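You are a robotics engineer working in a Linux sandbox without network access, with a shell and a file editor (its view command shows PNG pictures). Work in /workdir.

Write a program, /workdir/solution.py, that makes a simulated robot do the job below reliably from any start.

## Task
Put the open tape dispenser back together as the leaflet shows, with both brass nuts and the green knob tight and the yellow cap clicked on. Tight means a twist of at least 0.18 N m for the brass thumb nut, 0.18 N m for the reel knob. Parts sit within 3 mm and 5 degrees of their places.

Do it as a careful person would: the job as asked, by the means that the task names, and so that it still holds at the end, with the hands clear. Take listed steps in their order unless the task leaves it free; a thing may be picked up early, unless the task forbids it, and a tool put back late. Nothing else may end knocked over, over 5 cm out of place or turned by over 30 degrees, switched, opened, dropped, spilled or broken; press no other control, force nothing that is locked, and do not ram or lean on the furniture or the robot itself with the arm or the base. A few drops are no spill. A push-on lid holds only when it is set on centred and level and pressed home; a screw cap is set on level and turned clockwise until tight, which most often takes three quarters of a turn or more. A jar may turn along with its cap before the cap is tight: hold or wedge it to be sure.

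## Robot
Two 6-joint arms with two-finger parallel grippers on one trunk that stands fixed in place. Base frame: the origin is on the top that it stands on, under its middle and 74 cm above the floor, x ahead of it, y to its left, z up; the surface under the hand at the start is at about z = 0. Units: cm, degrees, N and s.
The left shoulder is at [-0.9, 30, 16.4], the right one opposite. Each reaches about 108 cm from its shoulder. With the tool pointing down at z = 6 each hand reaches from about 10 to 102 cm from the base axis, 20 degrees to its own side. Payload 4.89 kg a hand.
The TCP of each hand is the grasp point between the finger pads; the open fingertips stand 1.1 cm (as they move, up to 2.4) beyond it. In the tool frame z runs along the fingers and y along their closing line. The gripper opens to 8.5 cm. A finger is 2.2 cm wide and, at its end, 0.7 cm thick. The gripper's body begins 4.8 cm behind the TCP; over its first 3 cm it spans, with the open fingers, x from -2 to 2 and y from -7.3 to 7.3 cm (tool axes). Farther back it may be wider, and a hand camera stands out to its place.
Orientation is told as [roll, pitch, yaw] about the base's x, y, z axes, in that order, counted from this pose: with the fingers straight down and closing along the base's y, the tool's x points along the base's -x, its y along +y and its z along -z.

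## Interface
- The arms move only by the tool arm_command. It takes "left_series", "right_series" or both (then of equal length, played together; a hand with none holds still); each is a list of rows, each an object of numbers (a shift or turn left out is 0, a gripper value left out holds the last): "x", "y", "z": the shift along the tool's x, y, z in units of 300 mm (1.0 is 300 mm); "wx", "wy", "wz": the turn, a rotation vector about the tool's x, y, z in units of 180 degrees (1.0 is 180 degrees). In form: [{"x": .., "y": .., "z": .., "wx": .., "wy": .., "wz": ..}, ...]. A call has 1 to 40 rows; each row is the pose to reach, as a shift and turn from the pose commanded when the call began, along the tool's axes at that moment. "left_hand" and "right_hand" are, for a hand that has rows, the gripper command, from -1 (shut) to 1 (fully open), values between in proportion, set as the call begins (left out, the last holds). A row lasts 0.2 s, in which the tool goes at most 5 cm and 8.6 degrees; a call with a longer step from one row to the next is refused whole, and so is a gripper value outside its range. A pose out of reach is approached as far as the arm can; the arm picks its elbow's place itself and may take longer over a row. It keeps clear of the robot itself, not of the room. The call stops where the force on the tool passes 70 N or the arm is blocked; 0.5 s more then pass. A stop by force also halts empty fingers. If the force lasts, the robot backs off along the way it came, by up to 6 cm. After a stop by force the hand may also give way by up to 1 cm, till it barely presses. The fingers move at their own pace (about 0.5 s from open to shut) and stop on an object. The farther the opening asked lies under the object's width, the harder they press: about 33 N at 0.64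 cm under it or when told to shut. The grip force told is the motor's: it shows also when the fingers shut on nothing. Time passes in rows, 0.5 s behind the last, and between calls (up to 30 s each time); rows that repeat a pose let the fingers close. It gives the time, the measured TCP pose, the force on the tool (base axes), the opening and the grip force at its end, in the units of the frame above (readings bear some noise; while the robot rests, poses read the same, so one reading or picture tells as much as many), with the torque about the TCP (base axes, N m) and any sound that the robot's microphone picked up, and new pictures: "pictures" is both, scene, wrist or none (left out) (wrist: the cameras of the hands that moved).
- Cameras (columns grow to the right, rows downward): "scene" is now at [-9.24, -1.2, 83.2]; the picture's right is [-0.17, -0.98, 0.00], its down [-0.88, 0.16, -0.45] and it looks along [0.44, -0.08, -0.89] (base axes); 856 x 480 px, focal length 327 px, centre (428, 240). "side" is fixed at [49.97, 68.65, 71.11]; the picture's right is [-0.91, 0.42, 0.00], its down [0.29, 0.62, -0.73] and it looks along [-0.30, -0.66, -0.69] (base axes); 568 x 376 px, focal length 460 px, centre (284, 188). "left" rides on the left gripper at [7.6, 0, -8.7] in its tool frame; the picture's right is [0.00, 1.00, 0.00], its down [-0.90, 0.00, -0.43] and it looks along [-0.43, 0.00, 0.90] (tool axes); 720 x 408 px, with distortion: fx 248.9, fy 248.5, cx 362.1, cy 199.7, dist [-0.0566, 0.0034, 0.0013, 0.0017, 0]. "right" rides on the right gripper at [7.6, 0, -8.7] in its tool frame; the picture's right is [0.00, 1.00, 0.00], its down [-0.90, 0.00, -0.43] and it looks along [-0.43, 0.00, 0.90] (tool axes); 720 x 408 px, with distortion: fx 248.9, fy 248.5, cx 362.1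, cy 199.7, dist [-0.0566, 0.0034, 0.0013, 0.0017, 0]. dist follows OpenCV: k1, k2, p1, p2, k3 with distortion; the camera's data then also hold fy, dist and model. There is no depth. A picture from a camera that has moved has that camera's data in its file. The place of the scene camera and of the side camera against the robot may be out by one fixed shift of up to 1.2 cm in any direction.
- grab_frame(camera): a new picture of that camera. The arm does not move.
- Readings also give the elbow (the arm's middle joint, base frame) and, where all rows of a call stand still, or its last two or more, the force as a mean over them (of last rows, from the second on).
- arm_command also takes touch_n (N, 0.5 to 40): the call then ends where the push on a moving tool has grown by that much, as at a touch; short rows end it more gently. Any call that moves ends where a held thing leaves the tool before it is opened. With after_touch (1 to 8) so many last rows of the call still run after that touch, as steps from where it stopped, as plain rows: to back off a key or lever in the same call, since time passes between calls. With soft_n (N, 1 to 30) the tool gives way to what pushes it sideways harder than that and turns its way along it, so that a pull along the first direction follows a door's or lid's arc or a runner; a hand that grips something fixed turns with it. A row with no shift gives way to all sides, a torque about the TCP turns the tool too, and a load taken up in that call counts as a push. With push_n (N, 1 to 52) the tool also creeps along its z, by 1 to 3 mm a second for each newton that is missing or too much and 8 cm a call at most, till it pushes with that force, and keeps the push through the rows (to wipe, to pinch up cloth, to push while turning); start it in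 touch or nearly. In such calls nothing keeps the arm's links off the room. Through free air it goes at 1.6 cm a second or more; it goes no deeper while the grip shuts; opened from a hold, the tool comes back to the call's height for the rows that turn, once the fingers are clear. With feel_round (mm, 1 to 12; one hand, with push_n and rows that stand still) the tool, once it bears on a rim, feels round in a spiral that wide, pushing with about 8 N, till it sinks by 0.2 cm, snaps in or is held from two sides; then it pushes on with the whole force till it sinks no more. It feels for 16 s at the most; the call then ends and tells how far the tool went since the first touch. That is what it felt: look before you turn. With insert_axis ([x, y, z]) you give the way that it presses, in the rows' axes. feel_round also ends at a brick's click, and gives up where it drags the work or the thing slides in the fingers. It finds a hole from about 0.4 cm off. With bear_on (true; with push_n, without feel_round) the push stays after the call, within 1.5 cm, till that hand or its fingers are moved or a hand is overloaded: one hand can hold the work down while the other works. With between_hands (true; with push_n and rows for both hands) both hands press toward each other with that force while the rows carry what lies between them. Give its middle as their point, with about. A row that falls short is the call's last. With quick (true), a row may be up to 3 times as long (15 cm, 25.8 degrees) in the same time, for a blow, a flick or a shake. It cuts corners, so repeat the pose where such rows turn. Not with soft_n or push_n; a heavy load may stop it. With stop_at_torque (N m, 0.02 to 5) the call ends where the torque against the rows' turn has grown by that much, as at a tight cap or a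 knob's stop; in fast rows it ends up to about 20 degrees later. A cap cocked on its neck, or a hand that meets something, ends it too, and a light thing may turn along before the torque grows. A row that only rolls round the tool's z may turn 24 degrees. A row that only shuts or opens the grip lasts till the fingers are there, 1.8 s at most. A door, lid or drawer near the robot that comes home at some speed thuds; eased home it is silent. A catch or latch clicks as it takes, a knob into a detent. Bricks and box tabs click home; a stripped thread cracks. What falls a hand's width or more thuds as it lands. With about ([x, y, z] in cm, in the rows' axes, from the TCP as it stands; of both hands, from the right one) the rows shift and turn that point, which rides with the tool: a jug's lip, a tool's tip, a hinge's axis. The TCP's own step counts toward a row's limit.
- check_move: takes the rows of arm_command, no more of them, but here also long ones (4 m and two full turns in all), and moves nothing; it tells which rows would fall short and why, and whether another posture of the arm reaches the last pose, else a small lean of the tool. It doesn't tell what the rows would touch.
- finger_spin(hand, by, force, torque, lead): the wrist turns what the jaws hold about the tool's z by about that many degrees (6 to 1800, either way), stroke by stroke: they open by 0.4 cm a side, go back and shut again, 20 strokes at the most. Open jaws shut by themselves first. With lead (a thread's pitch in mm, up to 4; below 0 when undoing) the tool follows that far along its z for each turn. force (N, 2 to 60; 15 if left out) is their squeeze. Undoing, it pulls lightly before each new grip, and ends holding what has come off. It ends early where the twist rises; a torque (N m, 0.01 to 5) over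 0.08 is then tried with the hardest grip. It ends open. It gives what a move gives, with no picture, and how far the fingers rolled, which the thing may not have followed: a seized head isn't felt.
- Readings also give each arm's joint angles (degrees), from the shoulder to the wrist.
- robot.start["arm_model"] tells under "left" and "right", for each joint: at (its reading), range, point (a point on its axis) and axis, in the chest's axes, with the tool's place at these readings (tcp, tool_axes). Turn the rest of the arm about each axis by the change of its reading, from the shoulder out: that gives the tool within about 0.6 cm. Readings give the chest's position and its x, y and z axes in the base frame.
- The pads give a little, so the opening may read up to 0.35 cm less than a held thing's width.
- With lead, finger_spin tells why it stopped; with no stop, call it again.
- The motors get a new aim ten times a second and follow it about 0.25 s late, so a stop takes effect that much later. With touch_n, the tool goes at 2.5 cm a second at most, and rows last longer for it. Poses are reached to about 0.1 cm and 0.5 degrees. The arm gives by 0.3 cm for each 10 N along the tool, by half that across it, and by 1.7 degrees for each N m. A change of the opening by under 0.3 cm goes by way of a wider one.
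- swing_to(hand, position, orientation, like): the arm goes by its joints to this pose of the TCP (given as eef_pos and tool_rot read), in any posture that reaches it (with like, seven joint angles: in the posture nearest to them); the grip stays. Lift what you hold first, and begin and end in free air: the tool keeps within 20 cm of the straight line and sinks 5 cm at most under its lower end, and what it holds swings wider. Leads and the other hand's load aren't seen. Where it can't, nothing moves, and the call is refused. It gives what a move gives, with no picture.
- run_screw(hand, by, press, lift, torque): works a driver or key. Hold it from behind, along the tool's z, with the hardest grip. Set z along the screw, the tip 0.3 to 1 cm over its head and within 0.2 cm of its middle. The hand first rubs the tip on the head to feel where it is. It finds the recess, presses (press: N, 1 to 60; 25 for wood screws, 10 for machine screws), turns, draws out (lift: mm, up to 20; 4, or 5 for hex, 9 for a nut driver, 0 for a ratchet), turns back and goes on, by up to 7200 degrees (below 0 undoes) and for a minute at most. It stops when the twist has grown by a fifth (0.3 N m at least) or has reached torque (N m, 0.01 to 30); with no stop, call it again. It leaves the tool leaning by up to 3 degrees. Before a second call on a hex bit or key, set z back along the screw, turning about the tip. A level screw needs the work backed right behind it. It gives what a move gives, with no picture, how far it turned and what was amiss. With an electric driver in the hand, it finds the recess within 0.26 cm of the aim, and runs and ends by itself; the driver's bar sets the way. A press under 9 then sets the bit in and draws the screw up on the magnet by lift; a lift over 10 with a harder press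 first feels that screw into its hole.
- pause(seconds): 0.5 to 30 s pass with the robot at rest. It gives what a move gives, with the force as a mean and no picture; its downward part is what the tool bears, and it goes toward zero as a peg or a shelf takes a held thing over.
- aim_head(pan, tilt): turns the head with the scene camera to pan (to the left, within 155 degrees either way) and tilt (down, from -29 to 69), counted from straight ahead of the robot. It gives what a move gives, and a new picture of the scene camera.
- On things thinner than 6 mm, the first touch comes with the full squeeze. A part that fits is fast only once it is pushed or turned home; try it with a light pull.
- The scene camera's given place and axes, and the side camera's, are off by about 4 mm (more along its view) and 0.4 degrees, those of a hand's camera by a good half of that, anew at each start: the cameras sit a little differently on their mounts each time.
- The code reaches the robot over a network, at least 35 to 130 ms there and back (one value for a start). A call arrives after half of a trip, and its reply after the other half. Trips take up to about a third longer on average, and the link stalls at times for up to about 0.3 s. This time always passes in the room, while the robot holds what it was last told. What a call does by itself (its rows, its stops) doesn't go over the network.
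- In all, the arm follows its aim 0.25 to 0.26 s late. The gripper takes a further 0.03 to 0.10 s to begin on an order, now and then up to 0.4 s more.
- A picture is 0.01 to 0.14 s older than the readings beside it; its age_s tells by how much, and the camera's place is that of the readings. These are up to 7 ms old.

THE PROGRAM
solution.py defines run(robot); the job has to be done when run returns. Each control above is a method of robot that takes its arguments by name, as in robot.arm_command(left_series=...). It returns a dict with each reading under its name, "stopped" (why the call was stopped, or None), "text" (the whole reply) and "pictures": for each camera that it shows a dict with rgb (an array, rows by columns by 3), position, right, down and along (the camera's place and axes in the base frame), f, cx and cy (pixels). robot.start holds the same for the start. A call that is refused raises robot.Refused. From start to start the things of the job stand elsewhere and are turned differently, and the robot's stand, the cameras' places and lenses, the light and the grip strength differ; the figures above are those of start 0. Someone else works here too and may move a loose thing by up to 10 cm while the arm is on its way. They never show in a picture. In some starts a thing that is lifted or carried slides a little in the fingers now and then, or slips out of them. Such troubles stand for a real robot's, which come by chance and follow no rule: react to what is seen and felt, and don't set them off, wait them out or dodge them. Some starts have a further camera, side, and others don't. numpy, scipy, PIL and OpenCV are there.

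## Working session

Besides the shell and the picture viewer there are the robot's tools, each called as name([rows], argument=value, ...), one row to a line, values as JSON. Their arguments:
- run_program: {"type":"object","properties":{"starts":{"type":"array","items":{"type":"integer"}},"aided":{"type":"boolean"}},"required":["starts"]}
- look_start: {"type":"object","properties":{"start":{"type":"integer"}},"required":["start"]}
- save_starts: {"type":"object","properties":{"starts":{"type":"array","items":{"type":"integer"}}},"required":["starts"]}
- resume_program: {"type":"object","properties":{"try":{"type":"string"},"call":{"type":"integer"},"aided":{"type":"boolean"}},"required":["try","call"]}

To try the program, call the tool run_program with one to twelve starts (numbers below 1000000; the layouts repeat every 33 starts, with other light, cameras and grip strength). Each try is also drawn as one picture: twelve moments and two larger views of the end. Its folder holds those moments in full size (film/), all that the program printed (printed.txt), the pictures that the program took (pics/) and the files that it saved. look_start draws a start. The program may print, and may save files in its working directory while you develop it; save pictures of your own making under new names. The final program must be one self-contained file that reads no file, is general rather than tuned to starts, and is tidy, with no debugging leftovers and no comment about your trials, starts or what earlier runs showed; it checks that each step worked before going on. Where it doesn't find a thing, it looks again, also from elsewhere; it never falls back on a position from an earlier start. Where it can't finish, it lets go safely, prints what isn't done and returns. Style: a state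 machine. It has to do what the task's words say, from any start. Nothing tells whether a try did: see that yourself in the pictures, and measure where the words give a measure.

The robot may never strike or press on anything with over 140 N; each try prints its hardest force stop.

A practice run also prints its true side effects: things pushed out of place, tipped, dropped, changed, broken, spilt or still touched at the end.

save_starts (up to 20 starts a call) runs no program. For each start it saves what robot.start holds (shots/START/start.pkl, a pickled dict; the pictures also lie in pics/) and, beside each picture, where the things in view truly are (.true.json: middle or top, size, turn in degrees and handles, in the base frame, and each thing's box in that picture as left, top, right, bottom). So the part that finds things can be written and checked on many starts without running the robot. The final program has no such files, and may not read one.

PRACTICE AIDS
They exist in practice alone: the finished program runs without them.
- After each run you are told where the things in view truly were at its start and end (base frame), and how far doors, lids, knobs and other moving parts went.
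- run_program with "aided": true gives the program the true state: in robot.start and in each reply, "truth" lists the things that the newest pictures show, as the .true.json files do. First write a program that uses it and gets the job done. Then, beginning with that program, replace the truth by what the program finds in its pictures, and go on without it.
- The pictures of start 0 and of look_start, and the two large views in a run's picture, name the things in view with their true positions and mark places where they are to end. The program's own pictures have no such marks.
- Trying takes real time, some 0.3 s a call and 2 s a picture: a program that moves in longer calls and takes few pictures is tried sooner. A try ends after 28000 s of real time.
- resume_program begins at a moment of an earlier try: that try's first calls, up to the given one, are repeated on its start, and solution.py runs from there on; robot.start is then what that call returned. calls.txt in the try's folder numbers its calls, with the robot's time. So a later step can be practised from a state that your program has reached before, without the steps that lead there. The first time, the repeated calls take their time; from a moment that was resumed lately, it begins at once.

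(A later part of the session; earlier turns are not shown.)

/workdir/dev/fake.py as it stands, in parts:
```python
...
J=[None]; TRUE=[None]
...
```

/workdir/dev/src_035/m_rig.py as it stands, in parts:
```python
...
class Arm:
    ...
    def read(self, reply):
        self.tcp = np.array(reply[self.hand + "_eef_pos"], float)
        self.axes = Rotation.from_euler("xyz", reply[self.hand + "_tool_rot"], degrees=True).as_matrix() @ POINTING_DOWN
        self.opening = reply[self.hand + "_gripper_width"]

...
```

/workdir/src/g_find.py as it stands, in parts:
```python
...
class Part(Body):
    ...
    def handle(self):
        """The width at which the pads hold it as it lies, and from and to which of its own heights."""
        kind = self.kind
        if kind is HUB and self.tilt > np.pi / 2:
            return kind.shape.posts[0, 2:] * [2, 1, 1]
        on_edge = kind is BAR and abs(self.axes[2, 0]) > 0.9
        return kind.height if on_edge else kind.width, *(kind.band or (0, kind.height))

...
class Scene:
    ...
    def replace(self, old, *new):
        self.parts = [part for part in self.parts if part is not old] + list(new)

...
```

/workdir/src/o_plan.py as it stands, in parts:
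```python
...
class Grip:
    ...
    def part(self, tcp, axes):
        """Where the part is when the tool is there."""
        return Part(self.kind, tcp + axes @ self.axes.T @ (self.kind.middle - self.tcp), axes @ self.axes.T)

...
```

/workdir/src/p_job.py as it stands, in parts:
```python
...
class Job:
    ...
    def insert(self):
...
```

```bash
cd /workdir; cat src/o_plan.py; cat dev/fake.py
```

```text
# ---------------------------------------------------------------- choosing grips

YAWS = np.arange(0, 360, 15) * DEG
TILTS = np.array([0, 12, -12, 24, -24, 32, -32, 39, -40, -46, -52]) * DEG
SKEWS = np.array([0, 15, -15, 30, -30, 90, 75, -75]) * DEG
ENDWISE = 0.9
PLAYS = (1.4, 0.8, 0.5)
FINGER_HALF_WIDTH = 1.1
ROLL_WALL = 4.45
LEAST_GAP = 2.5
MOST_ROOM, MOST_HOLD, SIGHT = 4.0, 4.5, 1.5
SPOTS = np.array([(x, y, 0.4) for x in range(16, 48, 2) for y in range(-50, 51, 2) if np.hypot(x - 6, abs(y) - 42) > 30])


@functools.lru_cache(maxsize=None)
def hand_clouds(opening):
    """Points, in tool axes, on the faces of the fingers' ends, and on those of the rest of the hand."""
    clouds = [], []
    for low, high in gripper_boxes(opening):
        is_end = high[2] > fingertip(opening) - 2
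        counts = ((high - low) / (0.45 if is_end else 1.3)).astype(int) + 2
        grid = np.stack(np.meshgrid(*map(np.linspace, low, high, counts)), -1)
        clouds[not is_end].append(grid[((grid == low) | (grid == high)).any(-1) & (grid[..., 2] > -14)])
    return np.vstack(clouds[0]), np.vstack(clouds[1])


def room(hand, pose, opening, bodies):
    """How much room a hand has at a pose, up to MOST_ROOM; minus infinity where it does not fit."""
    ends, rest = (pose[0] + cloud @ pose[1].T for cloud in hand_clouds(round(opening, 1)))
    least = room_distance(ends + 0.45 * UP, bodies, 1).min()
    if least < 0.15 or room_distance(ends, bodies, 0).min() < -0.1:
        return -np.inf
    arm = np.vstack(arm_balls(hand, stance_of(hand, *pose))[1:])[:-len(HAND_BALLS)]
    least = min(least, room_distance(rest, bodies, 2).min() / 1.5, rest[:, 2].min() / 1.5,
                (np.minimum(room_distance(arm[:, :3], bodies), arm[:, 2]) - arm[:, 3]).min() / 2)
    return 5 * min(least, 0.6) + min(least, 1.0) if least > 0.15 else -np.inf


def best_of(options, rate, most):
    """Of (worth, option) pairs, the best sum of worth and merit, with its outcome.

    `rate` gives an option's merit, which never exceeds `most`, and its outcome.
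    """
    best = (-np.inf, None)
    for worth, option in sorted(options, key=lambda pair: -pair[0]):
        if worth + most <= best[0]:
            break
        merit, outcome = rate(option)
        if worth + merit > best[0]:
            best = (worth + merit, outcome)
    return best


class Grip:
    """How a hand holds a part: the tool's pose in the part's frame, and the opening that frees it."""

    def __init__(self, hand, part, pose, opening):
        self.hand, self.kind, self.opening = hand, part.kind, opening
        self.tcp, self.axes = part.local(pose[0]), part.axes.T @ pose[1]
        self.endwise = self.kind.rolls and abs(self.axes[2, 1]) > ENDWISE

    def pose(self, part):
        """Where the tool is when the part is there."""
        return part.world(self.tcp), part.axes @ self.axes

    def part(self, tcp, axes):
        """Where the part is when the tool is there."""
        return Part(self.kind, tcp + axes @ self.axes.T @ (self.kind.middle - self.tcp), axes @ self.axes.T)

    def hover(self, part):
        """The pose over the grip from which the hand measures the part's place."""
        tcp, axes = self.pose(part)
        return np.array([*tcp[:2], max(part.centre[2] + part.kind.height / 2 + 4.6, 7.9)]), axes

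    def resting_tilts(self):
        """The tool's tilt for setting the part down as near upright as can be, and the part's tilt afterwards."""
        if self.endwise:
            return 0.0, np.pi / 2
        kind = self.kind
        up = self.axes[2] if kind.one_way else -self.axes[2] * np.sign(self.axes[2, 2])
        slant = np.arctan2(-up[0], -up[2])
        if not kind.rolls:
            tilt = np.clip(slant, TILTS.min(), TILTS.max())
            return tilt, 0.0 if abs(slant - tilt) < 66 * DEG else ON_ITS_RIM[HUB]
        rights_itself = max(0.8 * (np.arctan2(kind.shape.posts[0, 2], kind.height / 2) - 25 * DEG), 0)
        ways = [(max(abs(slant) - rights_itself, min(abs(slant), 25 * DEG)), 0.0), (abs(slant) - np.pi / 2, np.pi / 2),
                (abs(slant) - np.pi, np.pi)]
        return next((np.sign(slant) * tilt, rest) for tilt, rest in ways if -53 * DEG < np.sign(slant) * tilt < 41 * DEG)


class Planner:
    """Chooses how to take a part, and how to hold it over its shaft or set it down."""

    def __init__(self, scene):
        self.scene = scene
        self.failures = []      # hands and poses that did not work out, each with the angle within which others won't

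    def ease(self, hand, pose):
        """How easily an arm takes a pose; minus infinity if it cannot."""
        stance = stance_of(hand, *pose)
        if not in_range(stance) or any(hand == that and np.linalg.norm(pose[0] - tcp) < 3 and angle_between(pose[1], axes) < angle
                                       for that, (tcp, axes), angle in self.failures):
            return -np.inf
        clear = min(robot_gap(hand, stance + [0, 0, rise, 0, 0, 0]) for rise in (0, 7, 14))
        return min(clear, 4) - 4 - 0.3 * abs(stance[5]) - 0.02 * stance[1] if clear > LEAST_GAP else -np.inf

    def grip_yaws(self, part, skews=(0.0,)):
        """The tool's yaws at which the pads lie flat on a part, or turn it by these angles as they shut."""
        if part.tipped or part.kind is BAR:
            return np.add.outer([0, np.pi], skews if part.tipped else 0).ravel() + np.arctan2(*part.lengthwise[1::-1])
        return YAWS + np.arctan2(*self.scene.case.axes[1::-1, 0])

    def grips(self, hand, part, axes, offsets=(0.0,), rises=(0.0,)):
        """The grips with these tool axes, each with how well it holds, up to MOST_HOLD."""
        kind, (width, low, high) = part.kind, part.handle
        line = part.world(np.linspace(low, high, 21)[:, None] * UP) + (kind is ROLL) * ROLL_WALL * axes[:, 1]
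        lowest = max(float(self.scene.floor(part.centre)) + 0.15, part.origin[2] + kind.hold if part.upright else
                     max(line[:, 2].mean() - 1.0, part.centre[2] - kind.rise(part.tilt) + 0.15))
        skew = min(abs(part.lengthwise @ axes[:, 1]), 1.0)
        if kind.rolls and skew > ENDWISE:
            width, skew = kind.height, np.sqrt(1 - skew ** 2)
        if skew > 0.55:
            return
        for offset, rise in itertools.product(offsets, rises):
            middle = line[line[:, 2] >= min(lowest, line[:, 2].max())].mean(0) + offset * axes[:, 0]
            tip = middle + axes[:, 2] * (lowest + rise + FINGER_HALF_WIDTH * abs(axes[2, 0]) - middle[2]) / axes[2, 2]
            across, _, along = ((line - tip) @ axes).T
            contact = (high - low) * np.mean((np.abs(across) < FINGER_HALF_WIDTH) & (along < 0))
            tip = tip + (kind is BAR) * 6 * offset * part.lengthwise     # the bar can be held anywhere along it
            for play in PLAYS if contact > 0.3 else ():
                yield (2 * min(contact, 1.2) + 1.5 * play - 1.5 * offset ** 2 - 0.3 * rise - 4 * skew,
                       Grip(hand, part, (tip - fingertip(width) * axes[:, 2], axes), width + play + 3.2 * skew))

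    def best_grip(self, part, hands, yaws, tilts, offsets=(0.0,), rises=(0.0,)):
        """The merit and the best of these grips that leaves room and sight, and lets the part be set down well."""
        bodies, options = self.scene.bodies(part.centre, 16, part) + [part] * (part.kind is HUB), []
        for hand, yaw, tilt in itertools.product(hands, yaws, tilts):
            axes = tool_axes(yaw, tilt)
            grip = Grip(hand, part, (part.centre - 2 * axes[:, 2], axes), 0)
            end_tilt, rest = grip.resting_tilts()
            sight = in_sight(part.centre + part.kind.rise(part.tilt) * UP, grip.hover(part), [self.scene.case])
            options.append((self.ease(hand, grip.pose(part)) + SIGHT * sight - 4 * rest - abs(tilt) - abs(end_tilt), (hand, axes)))

        def rate(grip):
            pose = grip.pose(part)
            merit = room(grip.hand, pose, grip.opening, bodies)
            return (merit if merit > -np.inf and self.ease(grip.hand, pose) > -np.inf else -np.inf), grip
        return best_of(options, lambda option: best_of(self.grips(option[0], part, option[1], offsets, rises), rate, MOST_ROOM),
                       MOST_HOLD + MOST_ROOM)

    def straight_grip(self, part, step):
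        """The best grip from straight above with which an upright part can go on its shaft, or None."""
        options = [self.best_grip(part, [hand], self.grip_yaws(part), [0.0]) for hand in HANDS if part.upright]
        return best_of(options, lambda grip: (self.seating(grip, step)[0], grip), MOST_ROOM)[1]

    def any_grip(self, part):
        """The best grip, at any tilt, with which a part can be brought to a free spot, standing if possible; or None."""
        return self.best_grip(part, HANDS, self.grip_yaws(part, SKEWS), TILTS, (0, 0.4, -0.4, 0.75, -0.75, 1, -1), (0, 0.3, 0.9))[1]

    def dragging(self, part):
        """How shut fingertips can be set on top of a part (None if they cannot), and its way into freer room."""
        bodies, options = self.scene.bodies(part.centre, 16, part), []
        points, floor = part.world(part.shape.points), float(self.scene.floor(part.centre))
        top = np.array([*part.centre[:2], points[:, 2].max()])
        way = max(3.5 * RING, key=lambda way: sum(
            np.log(max(room_distance(points * [1, 1, 0] + share * way + (floor + height) * UP, bodies).min(), 0.001))
            for share, height in itertools.product((0.15, 0.4, 0.7, 1), (0.5, 3))))
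        for hand, yaw, tilt in itertools.product(HANDS, YAWS, TILTS):
            axes = tool_axes(yaw, tilt)
            tcp = top - fingertip(0) * axes[:, 2] + np.sign(round(axes[2, 0], 3)) * FINGER_HALF_WIDTH * axes[:, 0]
            options.append((self.ease(hand, (tcp, axes)) - 2 * abs(tilt), Grip(hand, part, (tcp, axes), 0)))

        def rate(grip):
            tcp, axes = grip.pose(part)
            return min(room(grip.hand, (tcp + share * way, axes), 0, bodies) for share in (0, 0.5, 1)), grip
        return best_of(options, rate, MOST_ROOM)[1], way

    def seating(self, grip, step):
        """The merit and the turn against the case with which a held part best goes on its shaft."""
        bodies, options = [self.scene.case, *self.scene.fixtures[1:]], []
        for yaw in (0, np.pi) if step.kind is BAR else YAWS - np.arctan2(grip.axes[1, 0], grip.axes[0, 0]):
            pose = grip.pose(self.scene.seated(step, yaw))
            room_to_spin = -abs(stance_of(grip.hand, *pose)[5] - 30 * DEG) if step.pitch_mm else 0
            options.append((self.ease(grip.hand, pose) + room_to_spin, (pose, yaw)))
        return best_of(options, lambda option: (room(grip.hand, option[0], grip.opening, bodies), option[1]), MOST_ROOM)

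    def resting_place(self, grip, part):
        """The tool's pose for setting a held part down on a free spot of the bench, or None."""
        kind, tilt, options = grip.kind, grip.resting_tilts()[0], []
        bodies = self.scene.bodies(part.centre, np.inf, part)
        worths = np.minimum(room_distance(SPOTS, bodies) - kind.radius, 7) - np.linalg.norm(SPOTS - part.centre, axis=1) / 15
        for index, yaw in itertools.product(np.argsort(-worths)[:40:5], YAWS[::2]):
            axes = tool_axes(yaw, tilt)
            held = grip.part(np.zeros(3), axes)
            tcp = Part.resting(kind, SPOTS[index], 0, 0, held.tilt).centre - held.centre
            tcp[2] = max(tcp[2], 0.1 - (hand_clouds(kind.width)[0] @ axes[2]).min())
            options.append((worths[index] + self.ease(grip.hand, (tcp, axes)), (tcp, axes)))
        return best_of(options, lambda pose: (room(grip.hand, pose, grip.opening, bodies), pose), MOST_ROOM)[1]
"""kinematic stand-in: runs the whole state machine without pictures, on shuffled layouts"""
import sys,os; os.environ['OMP_NUM_THREADS']=os.environ['OPENBLAS_NUM_THREADS']='1'; sys.path[:0]=['/workdir/dev','/workdir']
import pickle,time,traceback
exec(open('/workdir/dev/q1.py').read().split("if __name__")[0])
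OUT=[]; _p=print
def print(*a): OUT.append(' '.join(map(str,a)))
class Refused(Exception): pass
class Rob: Refused=Refused
J=[None]; TRUE=[None]
def follow(self,paths,openings=None,**k):
    for h,p in paths.items():
        A=self.arms[h]
        for a,b in zip([A.aim]+p,p):
            assert np.linalg.norm(a[0]-b[0])<5.0 and angle_between(a[1],b[1])<8.6*DEG,'step'
        worst=min(robot_gap(h,stance_of(h,*q),self.arms[other(h)].stance) for q in p[::2]+p[-1:])
        if -9<worst<1.0 and len(paths)==1: print('gap %.1f'%worst)
        A.aim=p[-1]; A.tcp,A.axes=p[-1]
        if openings and openings.get(h) is not None: A.opening=openings[h] if openings[h]>0 else J[0].part.kind.width
    self.rows=getattr(self,'rows',0)+max(map(len,paths.values()))+3
    return {'complete':True}
Rig.follow=follow; Rig.look=lambda s,h:1; Rig.call=lambda s,c,**a:{'text':'stopped: rose to the torque'}
find_case=lambda *a:TRUE[0].case; find_fixtures=lambda *a:TRUE[0].fixtures; adjust=lambda *a,**k:None; likeness=lambda *a:1
def same(p): q=Part(p.kind,p.centre,p.axes); q.score=0.8; return q
def fp(s,kinds,views):
    if not s.parts: s.parts=[same(p) for p in TRUE[0].parts]
Scene.find_parts=fp; Scene.recognise=lambda s,*a,**k:same(J[0].part); Scene.measure=lambda s,p,v:same(p); Scene.likeliest=lambda s,p,v:p[0]
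def on_shaft(s,step,views): p=s.seated(step); p.score=0.8*J[0].placed; return p
Scene.on_shaft=on_shaft; Job.refit_case=lambda *a:True; Job.refit_grip=lambda *a:None
def note(s,*a):
    if isinstance(a[0],State): OUT.append((a[0].name,len(s.steps),s.part and (lib.short(s.part.kind),s.part.centre.round(1).tolist(),round(s.part.tilt/DEG)),s.grip and s.grip.hand[0]))
Job.note=note
FEET=Body(Shape([(6,42,7.5,0,20),(6,-42,7.5,0,20),(0,0,4,0,10)]),np.zeros(3))
BUILT=[CASE]
for st in STEPS: BUILT.append(BUILT[-1].joined(st.kind.shape,np.array([st.shaft.x,st.shaft.y,st.seat])))
def shuffle(S,rng,tip):
    for i,p in enumerate(S.parts):
        for _ in range(100):
            dropped=rng.random()<tip
            if dropped: k=rng.random(); c=(p.centre*k+S.case.origin*(1-k))[:2]+rng.uniform(0,12)*heading(rng.uniform(0,7))[:2]
            else: c=p.centre[:2]+rng.uniform(4,10)*heading(rng.uniform(0,7))[:2]
            tilt=p.tilt if not dropped else rng.choice([0,90,90,180] if p.kind in (NUT,CAP) else [0,90,90] if p.kind.rolls else [0,135] if p.kind is HUB and HUB135 else [0])*DEG
            fl=float(S.floor(c)); q=Part.resting(p.kind,c,fl,rng.uniform(0,7) if dropped else p.yaw,tilt)
            pts=q.world(q.shape.points); pts[:,2]=np.maximum(pts[:,2],fl+0.3)
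            if c[0]>2 and room_distance(pts,[Body(BUILT[[s.kind for s in STEPS].index(p.kind)+(p.kind in (BUSH,SLEEVE,NUT))],S.case.origin,S.case.axes),FEET,*S.fixtures]+[o for o in S.parts if o is not p]).min()>0.15 and not any(overlap(q,o) or (ROLL in (o.kind,q.kind) and np.linalg.norm((o.centre-q.centre)[:2])<5) for o in S.parts if o is not p):
                S.parts[i]=q; break
HUB135=HUB.shape.posts[0,2]>2
def make(n,tip):
    S=truth_scene(n%33)[0]; rng=np.random.default_rng(n)
    for k in set(s.kind for s in STEPS):
        while sum(p.kind is k for p in S.parts)<sum(s.kind is k for s in STEPS): S.parts.append(Part.resting(k,np.array([25,rng.choice([-30,30])]),0))
    S.parts.sort(key=lambda p:p.kind.name)
    if tip>=0: shuffle(S,rng,tip)
    TRUE[0]=S; r=Rob(); r.start=pickle.load(open(f'/workdir/shots/{n%33}/start.pkl','rb')); J[0]=Job(r); J[0].rig.cap_clicked=True; return J[0]
ag=Planner.any_grip
def any_grip(s,p):
    g=ag(s,p)
    if g is None and J[0].inspected and J[0].visits['DRAG']<3 and s.dragging(p)[0]: print('dragged')
    elif g is None and J[0].inspected:
        S=J[0].scene; pts=p.world(p.shape.points); pts[:,2]=np.maximum(pts[:,2],float(S.floor(p.centre))+0.3); B=dict(case=S.case,feet=FEET,tray=S.fixtures[0],leaf=S.fixtures[1],**{lib.short(o.kind)+str(i):o for i,o in enumerate(S.parts) if o is not p})
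        print('NOGRIP '+' '.join('%s:%.1f'%(k,d) for d,k in sorted((b.distance(pts).min(),k) for k,b in B.items())[:2]))
        q=same(Part.resting(p.kind,SPOTS[np.argmax(room_distance(SPOTS,list(B.values())))],0)); S.replace(p,q); J[0].part=q; raise NoWay('x')
    return g
Planner.any_grip=any_grip
def one(a):
    n,tip=a; t=time.time(); OUT.clear(); job=make(n,tip)
    try: job.run()
    except Exception: print('EXC '+traceback.format_exc()[-500:])
    msgs=[]; last=None
    for o in OUT:
        if isinstance(o,tuple): last=o
        elif 'put together' not in o and not o.endswith(': x'): msgs.append('%s@%s'%(o[:600 if 'EXC' in o else 34],last[:1]+last[2:]))
    C=Counter(msgs); return ''.join('%d: %dx %s\n'%(n,c,m.replace("'",'').replace('APPROACH, ','')) for m,c in C.items())
if __name__=='__main__':
    from multiprocessing import Pool
    for o in Pool(2).imap(one,[(n,float(sys.argv[3])) for n in range(int(sys.argv[1]),int(sys.argv[2]))]): _p(o,end='',flush=True)
```

```bash
cd /workdir; cat src/g_find.py; cat dev/final.sh dev/build.sh dev/rec.py dev/resume.py; diff -r dev/src_035 src
```

```text
# ---------------------------------------------------------------- finding things

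FLAT_SLACK = (1, 1, 0, 0, 0, 0.1)
RING = heading(np.arange(12) * 30 * DEG)
ON_ITS_RIM = {NUT: 46 * DEG, HUB: 135 * DEG}
ROBOT_FEET = Body(Shape([(0, 0, 3.4, 0, 5)] + [(*(SHOULDER * side)[:2], 7.4, 0, 5) for side in MIRROR.values()]), np.zeros(3))


def find_flat(shape, level, plan, views, yaws, count, flips=(0.0,), others=()):
    """The best place for a shape that stands on the bench and has straight edges at a known height."""
    score, yaw = plan.match(shape, level, yaws)
    bodies = [Body(shape, [*GRID[cell], 0], turn((yaw[cell] + flip) * UP), FLAT_SLACK)
              for cell in peaks(score, 1.5, count) for flip in flips]
    for body in bodies:
        adjust([body], views, (6, 4, 2.5, 1.5), others)
    return max(bodies, key=lambda body: likeness(body, views, others))


def find_case(shape, views):
    return find_flat(shape, CASE_RIM, Plan(views, CASE_RIM), views, np.arange(0, 180, 3) * DEG, 4, (0.0, np.pi))


def find_fixtures(views, case):
    """The tray, the leaflet with the wall behind it, and the blue bin if there is one."""
    plan, yaws = Plan(views, TRAY_TOP / 2), np.arange(-21, 22, 1.5) * DEG
    fixtures = [find_flat(TRAY, TRAY_TOP, plan, views, yaws, 3, others=[case]),
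                find_flat(LEAFLET, 0, plan, views, yaws, 10, others=[case])]
    red, green, blue = np.moveaxis(plan.colour, -1, 0)
    bulk = ndimage.binary_opening((blue > 1.5 * red) & (blue > 1.15 * green), np.ones((17, 17)))
    if bulk.any():
        low, high = GRID[bulk].min(0) - 1.5, GRID[bulk].max(0) + 1.5
        fixtures.append(Body(Shape(blocks=[([*low, 0], [*np.where(high > GRID[-1, -1], high + 15, high), BIN_TOP])]), np.zeros(3)))
    return fixtures


def tone(colour):
    """Brightness, red against green and blue against green, as logarithms."""
    red, green, blue = np.moveaxis(np.log(colour + 12), -1, 0)
    return np.stack([(red + green + blue) / 3, red - green, blue - green], -1)


def colour_fit(kind, colour, leeway=1.0):
    """From 1 for the colour of this kind of part down to 0."""
    return 1 / (1 + (((tone(colour) - kind.tone) / kind.spread) ** 2).sum(-1) ** 2 / (5 * leeway ** 4))


class Part(Body):
    """A part at a place."""

    def __init__(self, kind, centre, axes=np.eye(3)):
        super().__init__(kind.shape, centre - axes @ kind.middle, axes, (1, 1, 0, 0, 0, 0.1 * (kind is BAR)))
        self.kind, self.score = kind, 0.0
        if self.tipped:
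            lying = abs(self.tilt - np.pi / 2) < DEG
            self.slack = np.array([0, 1, 1, 0.2, 0, 0] if lying else [0.15, 0.15, 0.15, 0.03, 0.05, 0.1 * (kind is BAR)])

    @classmethod
    def resting(cls, kind, place, floor, yaw=0.0, tilt=0.0):
        return cls(kind, np.array([*place[:2], floor + kind.rise(tilt)]), turn(yaw * UP) @ turn([0, tilt, 0]))

    def reversed(self):
        part = Part(self.kind, self.centre, self.axes * [-1, 1, -1])
        part.score = self.score
        return part

    @property
    def centre(self):
        return self.world(self.kind.middle)

    @property
    def yaw(self):
        return np.arctan2(-self.axes[0, 1], self.axes[1, 1])

    @property
    def tilt(self):
        return np.arccos(np.clip(self.axes[2, 2], -1, 1))

    @property
    def upright(self):
        return self.tilt < 4 * DEG

    @property
    def tipped(self):
        return 4 * DEG <= self.tilt < 172 * DEG

    @property
    def lengthwise(self):
        return self.axes[:, 1 if self.kind is BAR else 2]

    @property
    def handle(self):
        """The width at which the pads hold it as it lies, and from and to which of its own heights."""
        kind = self.kind
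        if kind is HUB and self.tilt > np.pi / 2:
            return kind.shape.posts[0, 2:] * [2, 1, 1]
        on_edge = kind is BAR and abs(self.axes[2, 0]) > 0.9
        return kind.height if on_edge else kind.width, *(kind.band or (0, kind.height))

    def rate(self, views, others):
        """Notes and returns how much the pictures look like this part, by its edges and its colour."""
        radius, height = self.kind.face
        ring = self.world(radius * RING + height * UP)
        if self.tilt > 120 * DEG:
            ring = self.world(0.7 * self.kind.radius * RING)
        elif self.tilt > 60 * DEG and self.kind.rolls:
            ring = self.centre + 0.4 * RING + 0.7 * self.kind.radius * UP
        colours = [np.zeros((0, 3))]
        for view in views:
            pixels = view.project(ring)
            hidden = np.any([body.hides(ring, view.place) for body in others], axis=0)
            colours.append(view.sample(pixels)[view.sees(pixels) & ~hidden])
        colours = np.vstack(colours)
        fit = colour_fit(self.kind, np.median(colours, axis=0), 1.3 if self.tipped else 1.0) if len(colours) else 0.0
        self.score = likeness(self, views, others) - 0.4 * (1 - fit)
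        return self.score


class Scene:
    """Where the case, the fixtures and the loose parts are."""

    def __init__(self):
        self.case, self.fixtures, self.parts = None, [], []
        self.mirages = []       # places at which a closer look did not show the part

    def replace(self, old, *new):
        self.parts = [part for part in self.parts if part is not old] + list(new)

    def bodies(self, near, reach, without=None):
        """The case, the fixtures, and the loose parts near a place."""
        return [self.case, *self.fixtures] + [part for part in self.parts if part is not without
                                              and np.linalg.norm((part.centre - near)[:2]) < reach + part.kind.radius]

    def seated(self, step, yaw=0.0, foot=None):
        """The part of a step on its shaft, with its foot at its seat or at another height."""
        place = [step.shaft.x, step.shaft.y, step.seat if foot is None else foot]
        return Part(step.kind, self.case.world(place + step.kind.middle), self.case.axes @ turn(yaw * UP))

    def on_shaft(self, step, views):
        """The part of a step at that height on its shaft at which the views show it best, rated by the clearest view."""
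        parts = [self.seated(step, 0, foot) for foot in np.arange(step.seat - 0.1, step.shaft.tip + 0.2, 0.1)]
        part = max(parts, key=lambda part: likeness(part, views, [self.case]) - 0.08 * (part.origin[2] > step.seat + 0.25))
        part.score = max(part.rate([view], [self.case]) for view in views)
        return step.kind is ROLL and self.cocked_roll(step, views) or part

    def cocked_roll(self, step, views):
        """The roll, if the views show it aslant on the hub much better than level; else None."""
        aslant = [Part.resting(ROLL, self.seated(step).centre + off * heading(yaw), floor, yaw, tilt * DEG)
                  for yaw in np.arange(12) * 30 * DEG for off, floor, tilt in ((0.4, step.seat, 7), (1.8, PLATE, 21))]
        level, cocked = (self.likeliest(self.fitted(guesses, views, level_shifts(0.6, 0.15), (5, 4, 2.5, 1.5, 1.5)), views)
                         for guesses in ([self.seated(step)], aslant))
        lead = exactness(cocked, views, [self.case]) + cocked.score - exactness(level, views, [self.case]) - level.score
        self.lead = lead, level.score, cocked.score, cocked.tilt / DEG  #DEV
        return cocked if cocked.tipped and lead > 0.25 else None

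    def add_to_case(self, step):
        self.case.shape = self.case.shape.joined(step.kind.shape, np.array([step.shaft.x, step.shaft.y, step.seat]))

    def floor(self, places):
        """The height of the bench, the tray or the case's plate at these places."""
        points = np.concatenate([places[..., :2], np.zeros_like(places[..., :1])], -1)
        on_tray, on_case = ((np.abs(body.local(points)[..., :2]) < body.shape.blocks[0, 1, :2]).all(-1)
                            for body in (self.fixtures[0], self.case))
        return np.where(on_case, PLATE, np.where(on_tray, TRAY_TOP, 0.0))

    def stances(self, kind, place, yaw):
        """The ways in which a part could rest at a place, the likelier ones first."""
        floor, yaws = float(self.floor(place)), np.arange(12) * 30 * DEG
        if kind is BAR:
            yield [Part.resting(kind, place, foot, yaw) for foot in {floor, BAR_REST if floor == TRAY_TOP else floor}]
            return
        yield [Part.resting(kind, place, foot, 0, tilt) for foot in set(self.floor(place + 0.8 * RING[:, :2]))
               for tilt in (0, np.pi)[:1 + (kind in (NUT, CAP))]]
        if kind.rolls:
            tray = self.fixtures[0]
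            local = tray.local(np.array([*place, 0]))[:2]
            beyond = np.abs(local) - tray.shape.blocks[0, 1, :2]
            if -0.3 < beyond.max() < max(kind.radius, kind.height / 2) + 0.5:
                outward = tray.axes[:, beyond.argmax()] * np.sign(local[beyond.argmax()])
                away = np.arctan2(outward[1], outward[0])
                if kind.height < 2:
                    leans = [(away, tilt * DEG) for tilt in (22, 32, 42, 52) if 2 * kind.radius * np.sin(tilt * DEG) > TRAY_TOP]
                else:
                    leans = [(away + change * DEG, 76 * DEG) for change in range(120, 241, 20)]
                yield [Part.resting(kind, place, 0, *lean) for lean in leans]
            yield [Part.resting(kind, place, floor, each, np.pi / 2) for each in (yaws if kind in (NUT, CAP) else yaws / 2)]
        if kind in ON_ITS_RIM:
            yield [Part.resting(kind, place, floor, each, ON_ITS_RIM[kind]) for each in yaws]

    def leanings(self, kind, place, yaw):
        """The ways in which a fallen part could lean on something."""
        floors = set(self.floor(place + kind.radius * RING[:, :2]))
        if kind is not BAR:
            return [Part.resting(kind, place, floor, each * DEG, tilt * DEG)
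                    for floor, each, tilt in itertools.product(floors, range(0, 360, 30), (14, 28, 42, 56))]
        leans = [(0, roll, 0) for roll in (22, 44, 66, 88)] + [(pitch, 0, 0) for pitch in (10, 20, 30, 40, 50)]
        turns = [turn(each * UP) @ turn(np.array(lean) * DEG) for each in (yaw, yaw + np.pi) for lean in leans]
        half = kind.shape.blocks[0, 1] - kind.middle
        return [Part(kind, np.array([*place, floor + np.abs(axes[2]) @ half]), axes) for floor in floors for axes in turns]

    def fitted(self, guesses, views, shifts, reaches):
        """The three best of these guesses, fitted to the views."""
        best = sorted(guesses, key=lambda guess: snap(guess, views, shifts, [self.case]))[-3:]
        for part in best:
            adjust([part], views, reaches, [self.case])
            part.rate(views, [self.case])
        return best

    def recognise(self, kind, place, yaw, views, thorough=False):
        """The part of this kind, in whatever stance, that the views show best near a place."""
        views, found = [view for view in views if np.linalg.norm(view.place[:2] - place) < 1.3 * view.place[2]], []
        for guesses in self.stances(kind, place, yaw):
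            found += self.fitted(guesses, views, level_shifts(2.1 if thorough else 0.6, 0.15), (2.5, 1.5, 1.5))
            if not thorough and max(part.score for part in found) > 0.62:
                break
        best = self.likeliest(found, views)
        if thorough and best.score < 0.6:
            fits = self.fitted(self.leanings(kind, place, yaw), views, level_shifts(2.4, 0.3), (5, 4, 2.5, 1.5, 1.5))
            leaning = self.likeliest(fits, views)
            if leaning.score > max(best.score + 0.1, 0.4):
                return leaning
        return best

    def likeliest(self, parts, views):
        return max(parts, key=lambda part: exactness(part, views, [self.case]) + 0.3 * part.score)

    def measure(self, part, view):
        """The part, in the same stance, at the place nearby at which a close view shows it."""
        seen = Part(part.kind, part.centre, part.axes)
        seen.slack *= np.abs(np.r_[part.axes[2], 1 - np.abs(part.axes[2])]) < 0.5
        snap(seen, [view], level_shifts(0.6, 0.1), [self.case])
        adjust([seen], [view], (3, 2, 1.5, 1.5), [self.case])
        seen.rate([view], [self.case])
        return seen

    def find_parts(self, kinds, views):
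        """Finds one loose part for each entry of `kinds`, as far as the views show them; it tries hardest for the first."""
        floor = self.floor(GRID)
        above = np.dstack([GRID, floor + 0.3]).reshape(-1, 3)
        solid = [ROBOT_FEET, self.case, *self.fixtures[1:]]
        free = np.concatenate([room_distance(row, solid, 0.3) for row in np.split(above, len(GRID))]).reshape(floor.shape) > 0.25
        plan_at = functools.lru_cache(maxsize=None)(lambda level: Plan(views, floor + level))
        likely = {kind: likely_places(kind, plan_at, free | (kind is ROLL)) for kind in dict.fromkeys(kinds)}
        self.parts, wanted, first = [], list(kinds), kinds[0]
        found = [self.recognise(kind, place, yaw, views) for kind, places in likely.items()
                 for rank, place, yaw in places if rank < kinds.count(kind) + 2]
        self.adopt(filter(self.trusted, found), wanted)
        if first in wanted:
            unclaimed = [(place, yaw) for _, place, yaw in likely[first]
                         if not any(overlap(Part.resting(first, place, 0, yaw), part) for part in self.parts)]
            found += [self.recognise(first, place, yaw, views, thorough=True) for place, yaw in unclaimed[:6]]
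            self.adopt(filter(self.trusted, found), wanted)
        self.adopt(found, wanted)

    def trusted(self, part):
        return part.score > 0.55 or all(np.linalg.norm(part.centre - place) > 1.5 for place in self.mirages)

    def adopt(self, candidates, wanted):
        """Takes the best candidates for the kinds that are still wanted."""
        for part in sorted(candidates, key=lambda part: -part.score - 0.04 * min(part.kind.radius, 5)):
            if part.score > 0.25 and part.kind in wanted and not any(overlap(part, found) for found in self.parts):
                self.parts.append(part)
                wanted.remove(part.kind)


def likely_places(kind, plan_at, free):
    """The rank, place and yaw of each spot at which the plans look like this kind of part, standing or lying."""
    radius, height = kind.face
    outlines = [(kind.shape, height, height, radius, np.arange(0, 180, 5) * DEG if kind is BAR else (0.0,))]
    if kind.rolls:
        outlines.append((Shape(lines=rectangle(kind.height / 2, kind.radius, 0)), 0, kind.radius, 0.4, np.arange(0, 180, 20) * DEG))
    if kind is BAR:
        outlines.append((Shape(lines=rectangle(kind.height / 2, kind.radius, 0)), 0, kind.width, 0.2, np.arange(0, 180, 5) * DEG))
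    spots, places = [], []
    for shape, level, lift, radius, yaws in outlines:
        plan = plan_at(min((0.8, 1.5, 2.0, 3.0, 4.0), key=lambda each: abs(each - lift)))
        score, yaw = plan.match(shape, level, yaws)
        score = (score + 0.05) * mean_over(colour_fit(kind, plan.colour, 1.2), radius * RING) * free
        spots += [(rank, GRID[cell], yaw[cell]) for rank, cell in enumerate(peaks(score, 1.0, 10))]
    for rank, place, yaw in sorted(spots, key=lambda spot: spot[0]):
        if all(np.linalg.norm(place - earlier) > 0.6 for _, earlier, _ in places):
            places.append((rank, place, yaw))
    return places


def overlap(a, b):
    return any(one.kind is not ROLL and one.distance(two.centre[None] + [0, 0, 1] * np.arange(-2, 3)[:, None]).min() < 0.3
               for one, two in ((a, b), (b, a)))


def room_distance(points, bodies, limit=10.0):
    """The distance of each point from the nearest of these bodies."""
    return np.min([body.distance(points, limit) for body in bodies] + [np.full(len(points), 99.0)], axis=0)
#!/bin/bash
cd /workdir; cat src/[a-z]_*.py | grep -v "#DEV" > solution.py; python3 -m py_compile solution.py && wc -l solution.py; python dev/names.py | grep -v "unused local"; grep -n "note(\|DEV\|open(\|pickle\|truth" solution.py
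#!/bin/bash
# usage: build.sh [extra files]
cd /workdir; cat src/[a-z]_*.py "$@" > solution.py; python3 -m py_compile solution.py && wc -l solution.py
# ---- development recorder
import pickle, time, json
np.set_printoptions(suppress=True,precision=2,linewidth=200)
_log=open('log.txt','w',buffering=1); _print=print
def print(*a,**k):
    _print(*a,**k,file=_log)
    if not str(a[0]).startswith((' ','view','#')): _print(*a,**k)
_look=Rig.look; _n=[0]; T0=time.time(); _J=[None]
def _note(self,*a):
    _J[0]=self
    a=[round(float(x),2) if isinstance(x,(float,np.floating)) else x for x in a]
    if isinstance(a[0],State):
        print('##',_c[0],round(getattr(self.rig,'t',0)),a[0].name,self.steps and self.step)
        try:
            sc=self.scene; K=lambda p:p and ([s.kind for s in STEPS].index(p.kind),p.centre,p.axes,p.score)
            pickle.dump(dict(state=a[0].name,left=len(self.steps),mounts={h:x.mount for h,x in self.rig.arms.items()},case=sc.case and (sc.case.origin,sc.case.axes),fx=sc and [(b.origin,b.axes,b.shape.blocks) for b in sc.fixtures],parts=sc and [K(p) for p in sc.parts],part=K(self.part),grip=self.grip and (self.grip.hand,self.grip.tcp,self.grip.axes,self.grip.opening),holding=self.holding,straight=self.straight,yaw=self.yaw,view=_n[0]),open('s%04d.pkl'%_c[0],'wb'))
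        except Exception as e: print('# nostate',e)
    else: print('#',*a)
Job.note=_note
def look(self,hand):
    box={}
    g=self.robot.grab_frame
    class P:
        def grab_frame(s,camera):
            box['r']=g(camera=camera); return box['r']
    rob=self.robot; self.robot=P()
    try: v=_look(self,hand)
    finally: self.robot=rob
    _c[0]+=1
    r=box['r']; p=dict(r['pictures'][hand]); p['rgb']=cv2.imencode('.png',p['rgb'])[1]
    pickle.dump(dict(hand=hand,pic=p,truth=r.get('truth'),mount=self.arms[hand].mount.copy(),arms={h:(a.tcp,a.axes,a.opening,a.aim) for h,a in self.arms.items()},t=getattr(self,'t',0)),open('v%03d.pkl'%_n[0],'wb'))
    J=_J[0]; tr=''
    if J and J.part is not None and J.steps and r.get('truth'):
        c=J.held().centre if J.holding else J.part.centre; w=J.part.kind.name.split()[-1 if J.part.kind not in (PINCH,FEED) else 0]
        T=sorted([t for t in r['truth'] if w in t['name'].split()],key=lambda t:np.linalg.norm(t['centre']-c))
        if T: tr='true %s tilt %s off(tool) %s'%(T[0]['centre'],T[0]['tilt'],(T[0]['centre']-c)@self.arms[hand].axes)
    print('view',_n[0],hand,tr); v.n=_n[0]; _n[0]+=1
    return v
Rig.look=look
_call=Rig.call; _c=[0]
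def call(self,control,**a):
    rob=self.robot; box={}
    class P:
        def __getattr__(s,n):
            def f(**k):
                box['r']=getattr(rob,n)(**k); return box['r']
            return f
    self.robot=P()
    try: return _call(self,control,**a)
    finally:
        self.robot=rob; _c[0]+=1
        if 'r' in box:
            r=box['r']; self.t=r['time']
            hs=[h for h in HANDS if h+'_series' in a] or [a.get('hand','left')]
            opt={k:(round(v,2) if isinstance(v,float) else v) for k,v in a.items() if not k.endswith('_series')}
            extra=[l for l in r['text'].split('\n') if not l.startswith(('time','left_','right_','chest','head','truth')) and 'allow a turn' not in l]
            for h in hs:
                A=self.arms[h]
                print('  %.1f %s%s n%d %s -> %s %s F%s T%s w%.2f g%.0f %s'%(r["time"],"" if control=="arm_command" else control+" ",h[0],len(a.get(h+'_series',[])),opt,A.tcp,r[h+'_tool_rot'],np.array(r[h+'_force']),np.array(r[h+'_ft_torque']),A.opening,r[h+'_grip_force'],extra or ''))
Rig.call=call
for _st in STEPS[:DONE]: CASE=CASE.joined(_st.kind.shape, np.array([_st.shaft.x, _st.shaft.y, _st.seat]))
def run(robot):
    j=Job(robot); j.steps=list(STEPS[DONE:]); j.rig.cap_clicked=DONE>10; j.run()
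diff -r dev/src_035/g_find.py src/g_find.py
124a125
>         self.mirages = []       # places at which a closer look did not show the part
245,246c246,248
<         self.adopt([self.recognise(kind, place, yaw, views) for kind, places in likely.items()
<                     for rank, place, yaw in places if rank < kinds.count(kind) + 2], wanted)
---
>         found = [self.recognise(kind, place, yaw, views) for kind, places in likely.items()
>                  for rank, place, yaw in places if rank < kinds.count(kind) + 2]
>         self.adopt(filter(self.trusted, found), wanted)
250c252,257
<             self.adopt([self.recognise(first, place, yaw, views, thorough=True) for place, yaw in unclaimed[:6]], wanted)
---
>             found += [self.recognise(first, place, yaw, views, thorough=True) for place, yaw in unclaimed[:6]]
>             self.adopt(filter(self.trusted, found), wanted)
>         self.adopt(found, wanted)
> 
>     def trusted(self, part):
>         return part.score > 0.55 or all(np.linalg.norm(part.centre - place) > 1.5 for place in self.mirages)
diff -r dev/src_035/o_plan.py src/o_plan.py
7c7,8
< SKEWS = np.array([0, 15, -15, 30, -30]) * DEG
---
> SKEWS = np.array([0, 15, -15, 30, -30, 90, 75, -75]) * DEG
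> ENDWISE = 0.9
60a62
>         self.endwise = self.kind.rolls and abs(self.axes[2, 1]) > ENDWISE
76a79,80
>         if self.endwise:
>             return 0.0, np.pi / 2
117c121,125
<         skew = abs(part.lengthwise @ axes[:, 1])
---
>         skew = min(abs(part.lengthwise @ axes[:, 1]), 1.0)
>         if kind.rolls and skew > ENDWISE:
>             width, skew = kind.height, np.sqrt(1 - skew ** 2)
>         if skew > 0.55:
>             return
152a161,178
> 
>     def dragging(self, part):
>         """How shut fingertips can be set on top of a part (None if they cannot), and its way into freer room."""
>         bodies, options = self.scene.bodies(part.centre, 16, part), []
>         points, floor = part.world(part.shape.points), float(self.scene.floor(part.centre))
>         top = np.array([*part.centre[:2], points[:, 2].max()])
>         way = max(3.5 * RING, key=lambda way: sum(
>             np.log(max(room_distance(points * [1, 1, 0] + share * way + (floor + height) * UP, bodies).min(), 0.001))
>             for share, height in itertools.product((0.15, 0.4, 0.7, 1), (0.5, 3))))
>         for hand, yaw, tilt in itertools.product(HANDS, YAWS, TILTS):
>             axes = tool_axes(yaw, tilt)
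>             tcp = top - fingertip(0) * axes[:, 2] + np.sign(round(axes[2, 0], 3)) * FINGER_HALF_WIDTH * axes[:, 0]
>             options.append((self.ease(hand, (tcp, axes)) - 2 * abs(tilt), Grip(hand, part, (tcp, axes), 0)))
> 
>         def rate(grip):
>             tcp, axes = grip.pose(part)
>             return min(room(grip.hand, (tcp + share * way, axes), 0, bodies) for share in (0, 0.5, 1)), grip
>         return best_of(options, rate, MOST_ROOM)[1], way
diff -r dev/src_035/p_job.py src/p_job.py
12c12
<                "PRESS": 4, "RELEASE": 12, "CHECK": 30}
---
>                "PRESS": 4, "DRAG": 5, "RELEASE": 12, "CHECK": 30}
21a22
>     DRAG = auto()       # draw a part out of a corner in which it cannot be gripped
86a88,91
>     def update_part(self, part):
>         self.scene.replace(self.part, part)
>         self.part = part
> 
223c228,229
<         if seen.score < 0.3:
---
>         if seen.score < (0.3 if self.scene.trusted(part) else 0.24):
>             self.scene.mirages.append(part.centre)
227,228c233,234
<         self.scene.replace(part, seen)
<         self.part, self.inspected = seen, True
---
>         self.update_part(seen)
>         self.inspected = True
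238c244
<             return State.SURVEY if self.inspected else State.INSPECT
---
>             return State.DRAG if self.inspected else State.INSPECT
255,256c261
<         self.scene.replace(part, seen)
<         self.part = seen
---
>         self.update_part(seen)
268c273,274
<             if -0.4 - 0.7 * (part.kind is SPOOL and part.tipped) < arm.opening - part.handle[0] < 0.3:
---
>             width = part.kind.height if self.grip.endwise else part.handle[0]
>             if -0.4 - 0.7 * (part.kind is SPOOL and part.tipped) < arm.opening - width < 0.3:
270c276,277
<                 squared = turn(unit(np.cross(closing, part.lengthwise)) * np.arcsin(closing @ part.lengthwise))
---
>                 skew = 0.0 if self.grip.endwise else np.arcsin(closing @ part.lengthwise)
>                 squared = turn(unit(np.cross(closing, part.lengthwise)) * skew)
289,290c296,309
<         self.part = Part.resting(BAR, part.centre + 1.6 * side, floor, part.yaw)
<         self.scene.replace(part, self.part)
---
>         self.update_part(Part.resting(BAR, part.centre + 1.6 * side, floor, part.yaw))
>         self.let_go()
>         return State.INSPECT
> 
>     def drag(self):
>         part = self.part
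>         grip, way = self.planner.dragging(part)
>         if grip is None:
>             return State.SURVEY
>         self.grip, (tcp, axes) = grip, grip.pose(part)
>         self.travel_over((tcp + 1.5 * UP, axes), (tcp, axes), SHUT)
>         self.shift(tcp - 0.6 * UP - self.arm.tcp, touch_n=3, shift=0.15)
>         self.shift(way, push_n=5, shift=0.25)
>         self.update_part(Part(part.kind, part.centre + 0.6 * way, part.axes))
305,308c324,326
<         part = Part.resting(held.kind, held.centre, 0, np.arctan2(ahead[1], ahead[0]), rest)
<         self.scene.replace(self.part, part)
<         self.part, self.inspected = part, False
<         return State.INSPECT if part.tipped or self.visits["INSERT"] else State.APPROACH
---
>         self.update_part(Part.resting(held.kind, held.centre, 0, np.arctan2(ahead[1], ahead[0]), rest))
>         self.inspected = False
>         return State.INSPECT if self.part.tipped or self.visits["INSERT"] else State.APPROACH
```

```bash
cd /workdir; python - <<'E'
import sys; sys.path.insert(0,'dev'); from ed import sub
s=open('dev/fake.py').read()
s=s.replace("else J[0].part.kind.width","else (J[0].part.kind.height if J[0].grip and J[0].grip.endwise else J[0].part.handle[0])")
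open('dev/fake.py','w').write(s)
E
timeout 500 python dev/fake.py 100 116 1 2>&1 | tail -60
```

```text
100: 1x Trouble in set_down, with 8 steps @(SET_DOWN, (nut, [33.6, 38.0, 2.0], 90), r)
108: 1x NOGRIP feet:0.6 tray:7.7@((sleeve, [14.9, 41.0, 0.8], 90), l)
110: 1x Trouble in set_down, with 5 steps @(SET_DOWN, (cap, [44.4, -4.4, 0.8], 90), r)
113: 2x No room to grip the bush.@((bush, [27.3, 12.9, 0.4], 0), None)
113: 1x dragged@((bush, [27.3, 12.9, 0.4], 0), None)
114: 1x NOGRIP case:0.3 hub1:0.4@((cap, [33.6, -8.1, 5.8], 90), r)
```

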